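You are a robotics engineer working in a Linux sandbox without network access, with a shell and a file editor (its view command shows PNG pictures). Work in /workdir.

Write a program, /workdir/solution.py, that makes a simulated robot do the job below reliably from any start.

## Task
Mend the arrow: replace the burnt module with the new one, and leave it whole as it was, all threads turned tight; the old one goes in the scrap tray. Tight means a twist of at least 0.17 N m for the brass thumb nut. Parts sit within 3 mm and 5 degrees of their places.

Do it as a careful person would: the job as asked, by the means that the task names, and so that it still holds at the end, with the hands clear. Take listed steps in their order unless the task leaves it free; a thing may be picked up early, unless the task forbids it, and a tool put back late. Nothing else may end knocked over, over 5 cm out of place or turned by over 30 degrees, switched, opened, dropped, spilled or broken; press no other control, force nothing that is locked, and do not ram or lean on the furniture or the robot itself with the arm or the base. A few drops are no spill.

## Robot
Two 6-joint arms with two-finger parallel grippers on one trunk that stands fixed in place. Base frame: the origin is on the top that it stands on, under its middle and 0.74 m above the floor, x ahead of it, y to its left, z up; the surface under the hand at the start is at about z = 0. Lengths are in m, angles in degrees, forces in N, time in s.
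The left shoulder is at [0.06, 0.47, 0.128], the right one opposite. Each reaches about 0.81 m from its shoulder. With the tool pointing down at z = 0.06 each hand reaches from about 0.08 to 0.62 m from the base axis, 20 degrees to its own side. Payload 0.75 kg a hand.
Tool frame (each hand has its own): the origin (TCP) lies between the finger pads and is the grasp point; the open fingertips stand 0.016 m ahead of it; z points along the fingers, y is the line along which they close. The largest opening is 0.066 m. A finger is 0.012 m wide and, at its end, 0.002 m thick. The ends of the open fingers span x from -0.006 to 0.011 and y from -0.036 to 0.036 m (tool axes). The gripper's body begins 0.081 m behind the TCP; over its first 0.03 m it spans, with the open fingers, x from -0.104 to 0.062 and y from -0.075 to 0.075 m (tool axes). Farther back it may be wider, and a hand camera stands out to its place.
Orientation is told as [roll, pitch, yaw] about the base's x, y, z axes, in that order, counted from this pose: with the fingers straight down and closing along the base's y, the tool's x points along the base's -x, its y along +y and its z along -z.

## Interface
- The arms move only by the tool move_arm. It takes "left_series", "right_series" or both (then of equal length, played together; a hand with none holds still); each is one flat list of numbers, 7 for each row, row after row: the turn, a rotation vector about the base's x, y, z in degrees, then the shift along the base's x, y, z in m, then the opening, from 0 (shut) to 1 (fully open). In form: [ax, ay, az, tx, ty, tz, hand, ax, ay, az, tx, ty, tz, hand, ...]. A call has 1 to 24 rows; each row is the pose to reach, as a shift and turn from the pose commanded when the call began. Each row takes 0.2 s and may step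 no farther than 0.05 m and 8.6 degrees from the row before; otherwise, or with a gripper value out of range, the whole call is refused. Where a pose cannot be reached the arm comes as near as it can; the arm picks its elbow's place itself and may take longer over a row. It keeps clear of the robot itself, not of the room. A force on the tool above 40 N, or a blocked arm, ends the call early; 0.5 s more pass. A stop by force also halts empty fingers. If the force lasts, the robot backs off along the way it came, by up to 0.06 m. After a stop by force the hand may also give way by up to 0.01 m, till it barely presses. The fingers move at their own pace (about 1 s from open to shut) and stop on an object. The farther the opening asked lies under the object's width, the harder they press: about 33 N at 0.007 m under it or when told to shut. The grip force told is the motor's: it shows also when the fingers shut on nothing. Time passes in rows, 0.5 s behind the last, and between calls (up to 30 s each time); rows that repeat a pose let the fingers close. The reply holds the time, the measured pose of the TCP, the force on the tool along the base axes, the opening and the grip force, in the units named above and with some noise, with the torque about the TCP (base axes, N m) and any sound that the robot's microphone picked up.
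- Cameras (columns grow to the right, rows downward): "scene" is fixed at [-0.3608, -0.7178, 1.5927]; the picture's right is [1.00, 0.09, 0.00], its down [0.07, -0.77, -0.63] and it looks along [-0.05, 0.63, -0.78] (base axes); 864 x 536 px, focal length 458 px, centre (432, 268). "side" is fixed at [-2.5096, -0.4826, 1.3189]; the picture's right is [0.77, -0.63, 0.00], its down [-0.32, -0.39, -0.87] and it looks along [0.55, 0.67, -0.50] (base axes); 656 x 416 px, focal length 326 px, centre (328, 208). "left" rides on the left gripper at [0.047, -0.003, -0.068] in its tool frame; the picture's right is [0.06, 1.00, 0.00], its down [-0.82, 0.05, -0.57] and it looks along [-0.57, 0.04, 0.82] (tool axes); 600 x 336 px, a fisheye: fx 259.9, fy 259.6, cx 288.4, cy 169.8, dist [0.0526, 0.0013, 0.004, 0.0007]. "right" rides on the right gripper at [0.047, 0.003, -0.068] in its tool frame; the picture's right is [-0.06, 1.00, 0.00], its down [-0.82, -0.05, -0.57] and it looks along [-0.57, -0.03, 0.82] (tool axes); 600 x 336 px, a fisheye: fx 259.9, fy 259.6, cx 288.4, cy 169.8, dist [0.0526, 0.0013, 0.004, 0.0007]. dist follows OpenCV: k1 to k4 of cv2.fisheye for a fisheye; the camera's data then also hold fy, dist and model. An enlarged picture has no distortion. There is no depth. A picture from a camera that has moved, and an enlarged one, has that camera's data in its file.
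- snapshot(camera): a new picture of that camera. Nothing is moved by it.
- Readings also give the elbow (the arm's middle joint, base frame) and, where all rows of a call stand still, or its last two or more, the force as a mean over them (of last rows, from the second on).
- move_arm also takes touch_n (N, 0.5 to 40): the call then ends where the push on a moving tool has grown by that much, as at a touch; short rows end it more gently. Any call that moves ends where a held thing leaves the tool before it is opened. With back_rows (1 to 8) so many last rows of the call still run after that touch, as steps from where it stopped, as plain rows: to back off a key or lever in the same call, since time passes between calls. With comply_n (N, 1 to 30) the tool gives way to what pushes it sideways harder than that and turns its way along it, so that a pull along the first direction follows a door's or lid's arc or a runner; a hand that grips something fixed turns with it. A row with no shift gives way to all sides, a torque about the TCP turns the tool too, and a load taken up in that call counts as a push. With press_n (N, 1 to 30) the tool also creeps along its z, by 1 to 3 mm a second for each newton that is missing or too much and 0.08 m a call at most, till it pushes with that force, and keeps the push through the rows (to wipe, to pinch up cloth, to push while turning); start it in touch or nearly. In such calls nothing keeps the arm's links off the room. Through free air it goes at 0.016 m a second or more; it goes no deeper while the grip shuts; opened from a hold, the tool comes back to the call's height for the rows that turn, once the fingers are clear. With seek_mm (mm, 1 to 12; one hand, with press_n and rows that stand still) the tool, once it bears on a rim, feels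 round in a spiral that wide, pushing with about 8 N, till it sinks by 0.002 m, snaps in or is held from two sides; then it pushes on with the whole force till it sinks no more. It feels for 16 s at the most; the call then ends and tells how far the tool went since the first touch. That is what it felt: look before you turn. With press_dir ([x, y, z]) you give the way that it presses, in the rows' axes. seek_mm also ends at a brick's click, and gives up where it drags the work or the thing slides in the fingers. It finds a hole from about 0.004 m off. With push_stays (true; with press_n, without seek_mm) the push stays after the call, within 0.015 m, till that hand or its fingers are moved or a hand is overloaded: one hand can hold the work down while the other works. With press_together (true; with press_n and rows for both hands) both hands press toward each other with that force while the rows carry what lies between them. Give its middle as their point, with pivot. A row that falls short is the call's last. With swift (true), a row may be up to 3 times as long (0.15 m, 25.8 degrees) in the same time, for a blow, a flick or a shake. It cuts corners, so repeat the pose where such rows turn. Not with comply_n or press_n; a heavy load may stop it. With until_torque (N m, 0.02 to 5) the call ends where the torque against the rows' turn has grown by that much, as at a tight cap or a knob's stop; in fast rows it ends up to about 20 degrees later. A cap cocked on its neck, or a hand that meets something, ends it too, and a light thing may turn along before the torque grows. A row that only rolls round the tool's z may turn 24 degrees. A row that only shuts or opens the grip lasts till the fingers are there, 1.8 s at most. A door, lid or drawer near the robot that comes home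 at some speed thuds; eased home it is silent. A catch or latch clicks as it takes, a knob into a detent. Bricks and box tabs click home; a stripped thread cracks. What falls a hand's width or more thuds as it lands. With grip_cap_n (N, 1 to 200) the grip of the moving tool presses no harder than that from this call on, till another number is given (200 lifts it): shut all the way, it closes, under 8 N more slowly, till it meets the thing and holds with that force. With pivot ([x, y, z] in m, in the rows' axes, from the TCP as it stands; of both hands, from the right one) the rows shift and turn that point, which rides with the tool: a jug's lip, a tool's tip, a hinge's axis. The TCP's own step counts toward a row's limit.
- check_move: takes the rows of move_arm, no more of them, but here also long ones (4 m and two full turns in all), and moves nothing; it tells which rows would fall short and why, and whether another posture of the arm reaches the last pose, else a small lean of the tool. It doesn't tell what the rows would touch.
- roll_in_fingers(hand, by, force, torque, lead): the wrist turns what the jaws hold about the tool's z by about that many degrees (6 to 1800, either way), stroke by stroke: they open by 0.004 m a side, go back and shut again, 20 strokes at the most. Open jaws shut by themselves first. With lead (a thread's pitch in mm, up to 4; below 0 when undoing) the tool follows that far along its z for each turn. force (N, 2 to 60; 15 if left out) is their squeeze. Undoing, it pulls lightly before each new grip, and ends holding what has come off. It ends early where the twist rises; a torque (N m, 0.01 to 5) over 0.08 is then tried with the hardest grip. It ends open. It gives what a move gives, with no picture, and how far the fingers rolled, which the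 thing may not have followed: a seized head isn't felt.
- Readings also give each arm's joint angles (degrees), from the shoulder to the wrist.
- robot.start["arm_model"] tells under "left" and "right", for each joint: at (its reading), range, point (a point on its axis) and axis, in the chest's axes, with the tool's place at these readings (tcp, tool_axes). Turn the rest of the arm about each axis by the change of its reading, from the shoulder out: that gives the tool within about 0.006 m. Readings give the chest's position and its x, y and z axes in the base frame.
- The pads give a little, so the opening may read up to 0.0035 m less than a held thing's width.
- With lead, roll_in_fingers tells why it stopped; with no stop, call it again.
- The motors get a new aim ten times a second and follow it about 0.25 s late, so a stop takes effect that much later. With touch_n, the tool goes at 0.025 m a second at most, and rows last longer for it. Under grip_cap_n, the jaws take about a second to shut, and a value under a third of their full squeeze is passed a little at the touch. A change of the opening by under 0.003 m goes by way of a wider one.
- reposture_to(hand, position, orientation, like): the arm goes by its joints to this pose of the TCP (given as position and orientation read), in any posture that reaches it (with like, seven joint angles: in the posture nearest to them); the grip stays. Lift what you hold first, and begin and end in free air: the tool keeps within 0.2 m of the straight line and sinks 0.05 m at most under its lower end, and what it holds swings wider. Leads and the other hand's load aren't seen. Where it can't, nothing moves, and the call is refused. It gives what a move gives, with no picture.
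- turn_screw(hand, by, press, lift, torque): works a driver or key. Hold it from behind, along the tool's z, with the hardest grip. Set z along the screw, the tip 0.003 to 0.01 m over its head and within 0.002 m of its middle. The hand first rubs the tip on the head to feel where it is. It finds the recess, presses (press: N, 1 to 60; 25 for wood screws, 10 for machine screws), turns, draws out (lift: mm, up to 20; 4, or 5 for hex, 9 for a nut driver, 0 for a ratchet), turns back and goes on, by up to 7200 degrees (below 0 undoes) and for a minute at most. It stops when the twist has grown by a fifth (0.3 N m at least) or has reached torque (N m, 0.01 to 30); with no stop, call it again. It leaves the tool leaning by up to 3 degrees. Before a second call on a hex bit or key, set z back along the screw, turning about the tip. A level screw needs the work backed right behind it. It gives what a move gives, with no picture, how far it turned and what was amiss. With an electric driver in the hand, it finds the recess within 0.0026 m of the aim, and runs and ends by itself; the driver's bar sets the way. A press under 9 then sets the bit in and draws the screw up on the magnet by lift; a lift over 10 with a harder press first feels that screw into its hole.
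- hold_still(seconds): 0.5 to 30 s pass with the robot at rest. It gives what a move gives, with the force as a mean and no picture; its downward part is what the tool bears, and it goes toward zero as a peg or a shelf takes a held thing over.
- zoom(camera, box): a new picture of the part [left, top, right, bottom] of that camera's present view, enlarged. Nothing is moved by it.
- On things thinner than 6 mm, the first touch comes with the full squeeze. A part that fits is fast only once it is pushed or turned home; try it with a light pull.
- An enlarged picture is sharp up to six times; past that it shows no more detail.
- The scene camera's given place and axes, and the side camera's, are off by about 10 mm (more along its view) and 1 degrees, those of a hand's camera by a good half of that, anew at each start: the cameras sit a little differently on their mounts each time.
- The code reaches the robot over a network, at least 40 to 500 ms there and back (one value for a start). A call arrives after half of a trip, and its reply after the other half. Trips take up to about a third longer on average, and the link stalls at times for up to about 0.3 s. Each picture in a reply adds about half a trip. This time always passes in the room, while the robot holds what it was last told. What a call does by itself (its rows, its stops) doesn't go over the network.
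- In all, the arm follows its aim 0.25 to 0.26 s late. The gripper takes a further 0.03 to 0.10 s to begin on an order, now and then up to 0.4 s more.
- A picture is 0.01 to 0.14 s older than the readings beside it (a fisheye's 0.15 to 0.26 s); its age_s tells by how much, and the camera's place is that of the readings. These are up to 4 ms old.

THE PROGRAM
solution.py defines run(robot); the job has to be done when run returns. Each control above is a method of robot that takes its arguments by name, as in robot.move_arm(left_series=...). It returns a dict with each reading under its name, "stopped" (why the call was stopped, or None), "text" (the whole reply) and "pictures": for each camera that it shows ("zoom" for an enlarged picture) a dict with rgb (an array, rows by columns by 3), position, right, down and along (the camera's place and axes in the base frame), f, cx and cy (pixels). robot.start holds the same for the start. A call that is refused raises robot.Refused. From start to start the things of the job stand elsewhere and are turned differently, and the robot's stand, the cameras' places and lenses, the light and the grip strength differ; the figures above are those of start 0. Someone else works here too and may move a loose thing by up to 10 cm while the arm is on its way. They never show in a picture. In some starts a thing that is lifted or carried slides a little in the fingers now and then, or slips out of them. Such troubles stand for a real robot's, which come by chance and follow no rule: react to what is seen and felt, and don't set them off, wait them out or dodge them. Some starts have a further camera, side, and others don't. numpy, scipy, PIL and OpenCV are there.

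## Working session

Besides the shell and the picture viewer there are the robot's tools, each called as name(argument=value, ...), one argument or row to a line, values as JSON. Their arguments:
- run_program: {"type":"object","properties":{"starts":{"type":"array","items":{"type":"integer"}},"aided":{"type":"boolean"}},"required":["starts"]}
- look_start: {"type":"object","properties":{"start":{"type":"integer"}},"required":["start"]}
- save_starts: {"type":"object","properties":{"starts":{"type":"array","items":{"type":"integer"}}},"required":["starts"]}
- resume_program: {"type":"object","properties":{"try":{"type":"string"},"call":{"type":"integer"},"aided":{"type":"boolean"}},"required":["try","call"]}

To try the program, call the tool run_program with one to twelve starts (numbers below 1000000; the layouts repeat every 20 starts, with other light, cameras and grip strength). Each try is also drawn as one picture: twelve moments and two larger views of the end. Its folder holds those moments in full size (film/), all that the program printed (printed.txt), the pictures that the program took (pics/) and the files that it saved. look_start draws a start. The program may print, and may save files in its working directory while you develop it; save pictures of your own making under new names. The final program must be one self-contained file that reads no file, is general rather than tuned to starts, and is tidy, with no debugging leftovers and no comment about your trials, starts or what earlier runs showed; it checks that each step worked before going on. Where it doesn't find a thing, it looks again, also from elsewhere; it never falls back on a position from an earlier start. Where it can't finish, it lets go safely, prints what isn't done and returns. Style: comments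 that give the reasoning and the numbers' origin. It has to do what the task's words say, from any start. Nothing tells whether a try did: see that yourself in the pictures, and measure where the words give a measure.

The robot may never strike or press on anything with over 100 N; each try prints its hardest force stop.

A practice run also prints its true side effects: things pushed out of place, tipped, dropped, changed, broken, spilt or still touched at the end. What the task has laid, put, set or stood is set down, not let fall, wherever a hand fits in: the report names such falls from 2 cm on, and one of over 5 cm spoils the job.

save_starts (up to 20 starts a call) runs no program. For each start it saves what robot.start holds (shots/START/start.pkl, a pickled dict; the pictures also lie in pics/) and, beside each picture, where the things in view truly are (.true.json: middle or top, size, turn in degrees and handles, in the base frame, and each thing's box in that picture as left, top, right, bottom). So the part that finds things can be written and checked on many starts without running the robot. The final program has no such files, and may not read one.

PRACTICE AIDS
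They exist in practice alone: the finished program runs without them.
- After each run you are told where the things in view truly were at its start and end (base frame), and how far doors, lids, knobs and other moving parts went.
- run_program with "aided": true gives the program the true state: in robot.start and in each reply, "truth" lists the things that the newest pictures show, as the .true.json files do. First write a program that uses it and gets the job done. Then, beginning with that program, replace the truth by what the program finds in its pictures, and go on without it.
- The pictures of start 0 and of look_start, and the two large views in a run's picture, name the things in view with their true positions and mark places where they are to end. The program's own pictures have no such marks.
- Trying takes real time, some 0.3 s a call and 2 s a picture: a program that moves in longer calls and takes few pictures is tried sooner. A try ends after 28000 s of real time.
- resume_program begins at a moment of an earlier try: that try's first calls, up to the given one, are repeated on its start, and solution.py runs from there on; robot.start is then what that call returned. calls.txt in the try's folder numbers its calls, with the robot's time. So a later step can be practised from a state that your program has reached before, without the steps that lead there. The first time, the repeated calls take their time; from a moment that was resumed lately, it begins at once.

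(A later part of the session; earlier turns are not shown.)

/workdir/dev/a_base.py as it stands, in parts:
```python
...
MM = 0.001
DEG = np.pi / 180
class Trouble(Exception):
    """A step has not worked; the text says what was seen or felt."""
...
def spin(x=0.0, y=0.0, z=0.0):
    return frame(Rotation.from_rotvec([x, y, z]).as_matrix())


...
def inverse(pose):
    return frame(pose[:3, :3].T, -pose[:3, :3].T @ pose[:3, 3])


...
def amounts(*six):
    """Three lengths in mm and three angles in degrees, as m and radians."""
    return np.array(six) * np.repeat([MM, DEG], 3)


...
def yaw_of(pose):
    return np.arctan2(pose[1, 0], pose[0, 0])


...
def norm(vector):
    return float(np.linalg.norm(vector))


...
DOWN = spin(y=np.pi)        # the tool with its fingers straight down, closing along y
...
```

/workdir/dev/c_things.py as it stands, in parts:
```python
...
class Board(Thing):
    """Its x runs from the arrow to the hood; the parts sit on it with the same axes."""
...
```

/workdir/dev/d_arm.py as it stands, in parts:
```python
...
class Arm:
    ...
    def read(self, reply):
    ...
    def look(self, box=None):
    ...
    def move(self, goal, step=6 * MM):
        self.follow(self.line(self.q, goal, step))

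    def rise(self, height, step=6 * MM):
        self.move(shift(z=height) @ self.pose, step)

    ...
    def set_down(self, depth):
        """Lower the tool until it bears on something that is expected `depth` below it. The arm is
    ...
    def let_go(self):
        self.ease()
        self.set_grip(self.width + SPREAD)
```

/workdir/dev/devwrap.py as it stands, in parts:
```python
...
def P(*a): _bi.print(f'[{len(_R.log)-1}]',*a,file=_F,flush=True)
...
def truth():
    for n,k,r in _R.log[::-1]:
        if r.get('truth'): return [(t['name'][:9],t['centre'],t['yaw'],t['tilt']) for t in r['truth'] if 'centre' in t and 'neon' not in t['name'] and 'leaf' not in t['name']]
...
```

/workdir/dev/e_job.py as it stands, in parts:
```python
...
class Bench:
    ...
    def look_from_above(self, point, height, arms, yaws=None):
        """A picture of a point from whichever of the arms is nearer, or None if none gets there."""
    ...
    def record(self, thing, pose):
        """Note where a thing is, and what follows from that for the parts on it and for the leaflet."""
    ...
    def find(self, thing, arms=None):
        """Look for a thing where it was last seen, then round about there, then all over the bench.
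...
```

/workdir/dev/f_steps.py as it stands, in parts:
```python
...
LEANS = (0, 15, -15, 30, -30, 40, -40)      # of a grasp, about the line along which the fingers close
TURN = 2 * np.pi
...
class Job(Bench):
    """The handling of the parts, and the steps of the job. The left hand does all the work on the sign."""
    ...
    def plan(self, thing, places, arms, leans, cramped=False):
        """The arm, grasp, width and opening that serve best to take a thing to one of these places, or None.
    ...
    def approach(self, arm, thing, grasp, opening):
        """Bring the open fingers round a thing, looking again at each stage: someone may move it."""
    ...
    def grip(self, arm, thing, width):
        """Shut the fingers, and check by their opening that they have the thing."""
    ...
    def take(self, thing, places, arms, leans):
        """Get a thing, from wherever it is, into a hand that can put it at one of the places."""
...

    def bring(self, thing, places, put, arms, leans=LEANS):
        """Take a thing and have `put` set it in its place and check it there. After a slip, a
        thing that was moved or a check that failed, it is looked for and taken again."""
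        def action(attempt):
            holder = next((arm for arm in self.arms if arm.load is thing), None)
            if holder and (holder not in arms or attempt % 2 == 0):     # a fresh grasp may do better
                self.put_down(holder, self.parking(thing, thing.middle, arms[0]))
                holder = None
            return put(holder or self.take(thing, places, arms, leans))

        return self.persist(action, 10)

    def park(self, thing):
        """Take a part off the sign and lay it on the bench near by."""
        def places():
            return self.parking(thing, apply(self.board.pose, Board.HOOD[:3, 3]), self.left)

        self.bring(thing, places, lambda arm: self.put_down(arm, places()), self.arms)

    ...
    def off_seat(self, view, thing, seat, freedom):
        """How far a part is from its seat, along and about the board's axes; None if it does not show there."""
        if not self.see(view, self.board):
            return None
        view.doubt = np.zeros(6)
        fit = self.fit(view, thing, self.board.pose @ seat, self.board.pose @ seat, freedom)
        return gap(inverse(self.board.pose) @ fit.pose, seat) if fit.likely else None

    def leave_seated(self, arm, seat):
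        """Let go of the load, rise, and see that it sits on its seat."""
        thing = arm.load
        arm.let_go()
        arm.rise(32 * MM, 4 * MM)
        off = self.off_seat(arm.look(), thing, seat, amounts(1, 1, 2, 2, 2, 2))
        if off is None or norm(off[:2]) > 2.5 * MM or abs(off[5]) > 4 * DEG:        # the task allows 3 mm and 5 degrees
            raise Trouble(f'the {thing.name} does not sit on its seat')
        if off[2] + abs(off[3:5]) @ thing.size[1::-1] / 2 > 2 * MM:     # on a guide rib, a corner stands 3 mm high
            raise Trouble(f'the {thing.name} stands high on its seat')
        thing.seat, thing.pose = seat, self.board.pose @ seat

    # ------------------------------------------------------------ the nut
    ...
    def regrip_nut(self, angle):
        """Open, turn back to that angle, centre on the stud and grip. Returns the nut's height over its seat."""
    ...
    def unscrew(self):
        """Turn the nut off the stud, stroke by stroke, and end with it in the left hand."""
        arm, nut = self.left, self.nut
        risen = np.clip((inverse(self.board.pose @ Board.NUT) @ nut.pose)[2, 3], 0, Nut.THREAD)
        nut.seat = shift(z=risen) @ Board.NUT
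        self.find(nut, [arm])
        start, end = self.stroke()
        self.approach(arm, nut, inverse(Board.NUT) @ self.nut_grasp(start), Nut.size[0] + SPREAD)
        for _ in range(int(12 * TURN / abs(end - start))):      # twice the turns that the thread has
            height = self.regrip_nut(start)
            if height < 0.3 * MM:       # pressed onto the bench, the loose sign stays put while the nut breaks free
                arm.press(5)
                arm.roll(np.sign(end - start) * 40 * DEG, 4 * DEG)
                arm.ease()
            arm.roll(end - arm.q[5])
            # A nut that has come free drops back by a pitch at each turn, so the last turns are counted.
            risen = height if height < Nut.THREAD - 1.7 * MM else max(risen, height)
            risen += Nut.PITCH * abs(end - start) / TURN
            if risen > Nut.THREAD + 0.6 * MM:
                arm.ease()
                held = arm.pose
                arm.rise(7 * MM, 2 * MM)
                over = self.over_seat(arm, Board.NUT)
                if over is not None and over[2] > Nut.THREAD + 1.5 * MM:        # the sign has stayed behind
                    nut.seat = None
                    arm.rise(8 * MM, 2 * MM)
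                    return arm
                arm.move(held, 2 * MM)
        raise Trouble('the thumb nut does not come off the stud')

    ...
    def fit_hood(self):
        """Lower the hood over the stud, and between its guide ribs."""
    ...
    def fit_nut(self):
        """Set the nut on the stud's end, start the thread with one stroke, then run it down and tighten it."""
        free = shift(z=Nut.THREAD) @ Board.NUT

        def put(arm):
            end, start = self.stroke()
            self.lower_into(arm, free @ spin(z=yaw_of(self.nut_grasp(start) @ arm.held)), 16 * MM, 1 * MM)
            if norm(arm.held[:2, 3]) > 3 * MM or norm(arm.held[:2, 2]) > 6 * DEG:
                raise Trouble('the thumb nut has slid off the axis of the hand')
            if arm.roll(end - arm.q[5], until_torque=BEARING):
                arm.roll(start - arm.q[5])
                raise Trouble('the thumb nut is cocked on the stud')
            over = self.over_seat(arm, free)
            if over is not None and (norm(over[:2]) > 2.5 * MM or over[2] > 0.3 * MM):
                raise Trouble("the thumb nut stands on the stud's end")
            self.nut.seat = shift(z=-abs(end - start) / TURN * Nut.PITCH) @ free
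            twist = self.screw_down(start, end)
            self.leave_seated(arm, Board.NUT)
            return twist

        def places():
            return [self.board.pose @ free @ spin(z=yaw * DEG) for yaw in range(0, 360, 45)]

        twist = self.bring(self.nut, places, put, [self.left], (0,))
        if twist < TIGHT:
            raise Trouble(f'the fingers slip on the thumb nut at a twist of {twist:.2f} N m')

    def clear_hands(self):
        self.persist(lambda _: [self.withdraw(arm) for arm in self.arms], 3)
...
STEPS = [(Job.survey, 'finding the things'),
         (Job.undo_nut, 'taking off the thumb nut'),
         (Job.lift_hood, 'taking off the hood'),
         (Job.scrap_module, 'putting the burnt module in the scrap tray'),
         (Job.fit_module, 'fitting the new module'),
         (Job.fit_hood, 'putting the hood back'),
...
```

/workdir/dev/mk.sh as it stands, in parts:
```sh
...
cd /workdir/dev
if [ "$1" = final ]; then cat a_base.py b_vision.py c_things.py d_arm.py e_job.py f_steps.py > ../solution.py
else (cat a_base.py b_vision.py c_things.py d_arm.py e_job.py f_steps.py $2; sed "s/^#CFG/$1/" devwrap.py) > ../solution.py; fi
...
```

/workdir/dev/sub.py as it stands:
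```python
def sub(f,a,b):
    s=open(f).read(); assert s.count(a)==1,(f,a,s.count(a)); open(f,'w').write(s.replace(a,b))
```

```bash
cd /workdir/dev; mkdir -p bak6; cp a_base.py b_vision.py c_things.py d_arm.py e_job.py f_steps.py bak6/; cat > e1.py <<'EOF'
exec(open('sub.py').read())
sub('f_steps.py', '''    def bring(self, thing, places, put, arms, leans=LEANS):
        """Take a thing and have `put` set it in its place and check it there. After a slip, a
        thing that was moved or a check that failed, it is looked for and taken again."""
        def action(attempt):
''', '''    def bring(self, thing, places, put, arms, leans=LEANS, repair=None):
        """Take a thing and have `put` set it in its place and check it there. After a slip, a thing that was moved
        or a check that failed, `repair` sees to what else may have suffered, and the thing is taken again."""
        def action(attempt):
            if attempt and repair:
                repair()
''')
sub('f_steps.py', '''    def leave_seated(self, arm, seat):
        """Let go of the load, rise, and see that it sits on its seat."""
        thing = arm.load
        arm.let_go()
        arm.rise(32 * MM, 4 * MM)
        off = self.off_seat(arm.look(), thing, seat, amounts(1, 1, 2, 2, 2, 2))
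        if off is None or norm(off[:2]) > 2.5 * MM or abs(off[5]) > 4 * DEG:        # the task allows 3 mm and 5 degrees
            raise Trouble(f'the {thing.name} does not sit on its seat')
        if off[2] + abs(off[3:5]) @ thing.size[1::-1] / 2 > 2 * MM:     # on a guide rib, a corner stands 3 mm high
            raise Trouble(f'the {thing.name} stands high on its seat')
        thing.seat, thing.pose = seat, self.board.pose @ seat
''', '''    def seated(self, view, thing, seat):
        """If a part shows on its seat. The task allows 3 mm and 5 degrees; on a guide rib a corner stands 3 mm high."""
        off = self.off_seat(view, thing, seat, amounts(1, 1, 2, 2, 2, 2))
        return (off is not None and norm(off[:2]) < 2.5 * MM and abs(off[5]) < 4 * DEG
                and off[2] + abs(off[3:5]) @ thing.size[1::-1] / 2 < 2 * MM)

    def leave_seated(self, arm, seat):
        """Let go of the load, rise, and see that it sits on its seat."""
        thing = arm.load
        arm.let_go()
        arm.rise(32 * MM, 4 * MM)
        if not self.seated(arm.look(), thing, seat):
            raise Trouble(f'the {thing.name} does not sit on its seat')
        thing.seat, thing.pose = seat, self.board.pose @ seat

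    def hood_sits(self):
        """If the hood is still between its ribs. Glare can spoil a picture, so it gets three looks. They are taken
        from so high up that the board is measured without the hood."""
        self.find(self.board, [self.left])
        for turn in (0, 120, 240):
            yaws = yaw_of(self.left.pose @ DOWN) + (turn + np.array([0, 30, -30, 60, -60, 180])) * DEG
            view = self.look_from_above((self.board.pose @ Board.HOOD)[:3, 3], 0.12, [self.left], yaws)
            if view and self.seated(view, self.hood, Board.HOOD):
                return True
        return False
''')
sub('f_steps.py', '''        for _ in range(int(12 * TURN / abs(end - start))):      # twice the turns that the thread has
            height = self.regrip_nut(start)
            if height < 0.3 * MM:       # pressed onto the bench, the loose sign stays put while the nut breaks free
''', '''        for count in range(int(12 * TURN / abs(end - start))):      # twice the turns that the thread has
            height = self.regrip_nut(start)
            if height < 0.3 * MM or not count:      # pressed down, the loose sign stays put while the nut breaks free
''')
sub('f_steps.py', '''            self.leave_seated(arm, Board.NUT)
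            return twist
''', '''            self.leave_seated(arm, Board.NUT)
            if not self.hood_sits():
                raise Trouble('the hood is askew under the thumb nut')
            return twist

        def repair():       # a nut that catches on the stud can jolt the sign, and with it the loose hood
            if self.hood.seat is None or not self.hood_sits():
                self.hood.seat = None
                self.park(self.nut)
                self.fit_hood()
''')
sub('f_steps.py', "twist = self.bring(self.nut, places, put, [self.left], (0,))", "twist = self.bring(self.nut, places, put, [self.left], (0,), repair)")
EOF
python3 e1.py; cat > x16.py <<'EOF'


def dislodge(job):
    """dev only: leave the hood on its ribs, turned about the stud."""
    arm = job.take(job.hood, lambda: [job.board.pose @ Board.HOOD], [job.left], (0,)) if False else job.left
    hood = job.hood
    job.find(job.board, [arm])
    _, grasp, width, opening = job.plan(hood, [hood.pose], [arm], (0, 15, -15))
    job.approach(arm, hood, grasp, opening)
    job.grip(arm, hood, width)
    arm.rise(6 * MM, 2 * MM)
    stud = job.board.pose @ Board.NUT
    arm.move(stud @ spin(z=DISLODGE * DEG) @ inverse(stud) @ arm.pose, 2 * MM)
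    arm.set_down(2 * MM)
    arm.let_go()
    arm.rise(35 * MM, 4 * MM)
    job.record(job.board, job.board.pose)
    P('DISLODGED', truth())


_fit_nut = Job.fit_nut
def fit_nut(job):
    dislodge(job)
    _fit_nut(job)
STEPS[6] = (fit_nut, STEPS[6][1])
EOF
./mk.sh "RESUME=('047_start514',5); DISLODGE=8" x16.py; awk 'length>120' f_steps.py; ls /workdir/runs | tail -30
```

```text
2135 ../solution.py
046_start515
046_start516
046_start517
046_start518
046_start520
046_start521
046_start526
046_start529
047_start514
047_start518
047_start520
047_start521
047_start540
047_start554
047_start560
047_start571
048_start600
048_start601
048_start602
048_start603
048_start604
048_start605
048_start606
048_start607
048_start608
048_start609
048_start614
048_start618
049_start602
050_start602
```

resume_program(
  try="047_start514",
  call=303,
  aided=true,
)

```text
start 514: the program ran to its end; ended at 1287 s after 373 calls; force stops 0; side effects: none; picture: runs/051_start514/film.png
truly, at the start (base frame, m): arrow sign board middle [0.333, 0.153, 0.024], turned -86.0 degrees; grey hood middle [0.338, 0.078, 0.026], turned -86.0 degrees; new module middle [0.23, -0.021, 0.01], turned -80.0 degrees; brass thumb nut middle [0.313, 0.076, 0.047], turned -86.0 degrees; scrap tray top [0.301, -0.122, 0.004], turned 118.0 degrees; scrap tray middle [0.301, -0.122, 0.012], turned 118.0 degrees; arrow sign leaflet middle [0.538, 0.044, 0.133], turned -86.0 degrees; yellow neon reel middle [0.545, 0.405, 0.018], turned -138.0 degrees; blue neon vee middle [0.294, -0.315, 0.008], turned -86.0 degrees; orange neon curl middle [0.391, -0.34, 0.008], turned -98.0 degrees; long blue neon stroke middle [0.195, -0.315, 0.008], turned -93.0 degrees
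truly, at the end (base frame, m): arrow sign board middle [0.327, 0.148, 0.024], turned -89.0 degrees; grey hood middle [0.329, 0.074, 0.026], turned -89.0 degrees; brass thumb nut middle [0.304, 0.073, 0.047], turned -154.0 degrees; burnt module middle [0.302, -0.125, 0.014], turned 34.0 degrees; scrap tray top [0.301, -0.122, 0.004], turned 118.0 degrees; marked clear plate middle [0.27, -0.53, 0.005], turned -90.0 degrees; blue neon vee middle [0.294, -0.315, 0.008], turned -86.0 degrees; long blue neon stroke middle [0.195, -0.315, 0.008], turned -93.0 degrees; orange neon curl middle [0.391, -0.34, 0.008], turned -98.0 degrees; gel glue bottle middle [0.385, -0.725, 0.061], turned -90.0 degrees; cocktail sign leaflet middle [0.569, -0.53, 0.133], turned -90.0 degrees; orange neon arc middle [0.225, 0.714, 0.008], turned 180.0 degrees; yellow neon reel middle [0.545, 0.405, 0.018], turned -138.0 degrees; scrap tray middle [0.301, -0.122, 0.012], turned 118.0 degrees; white neon leg middle [0.273, 0.83, 0.008], turned -93.0 degrees
Trying again: the thumb nut and its seat do not show as they did.
Trying again: the thumb nut stands on the stud's end.
Trying again: the thumb nut stands on the stud's end.
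Trying again: the thumb nut stands on the stud's end.
The arrow is mended.
```

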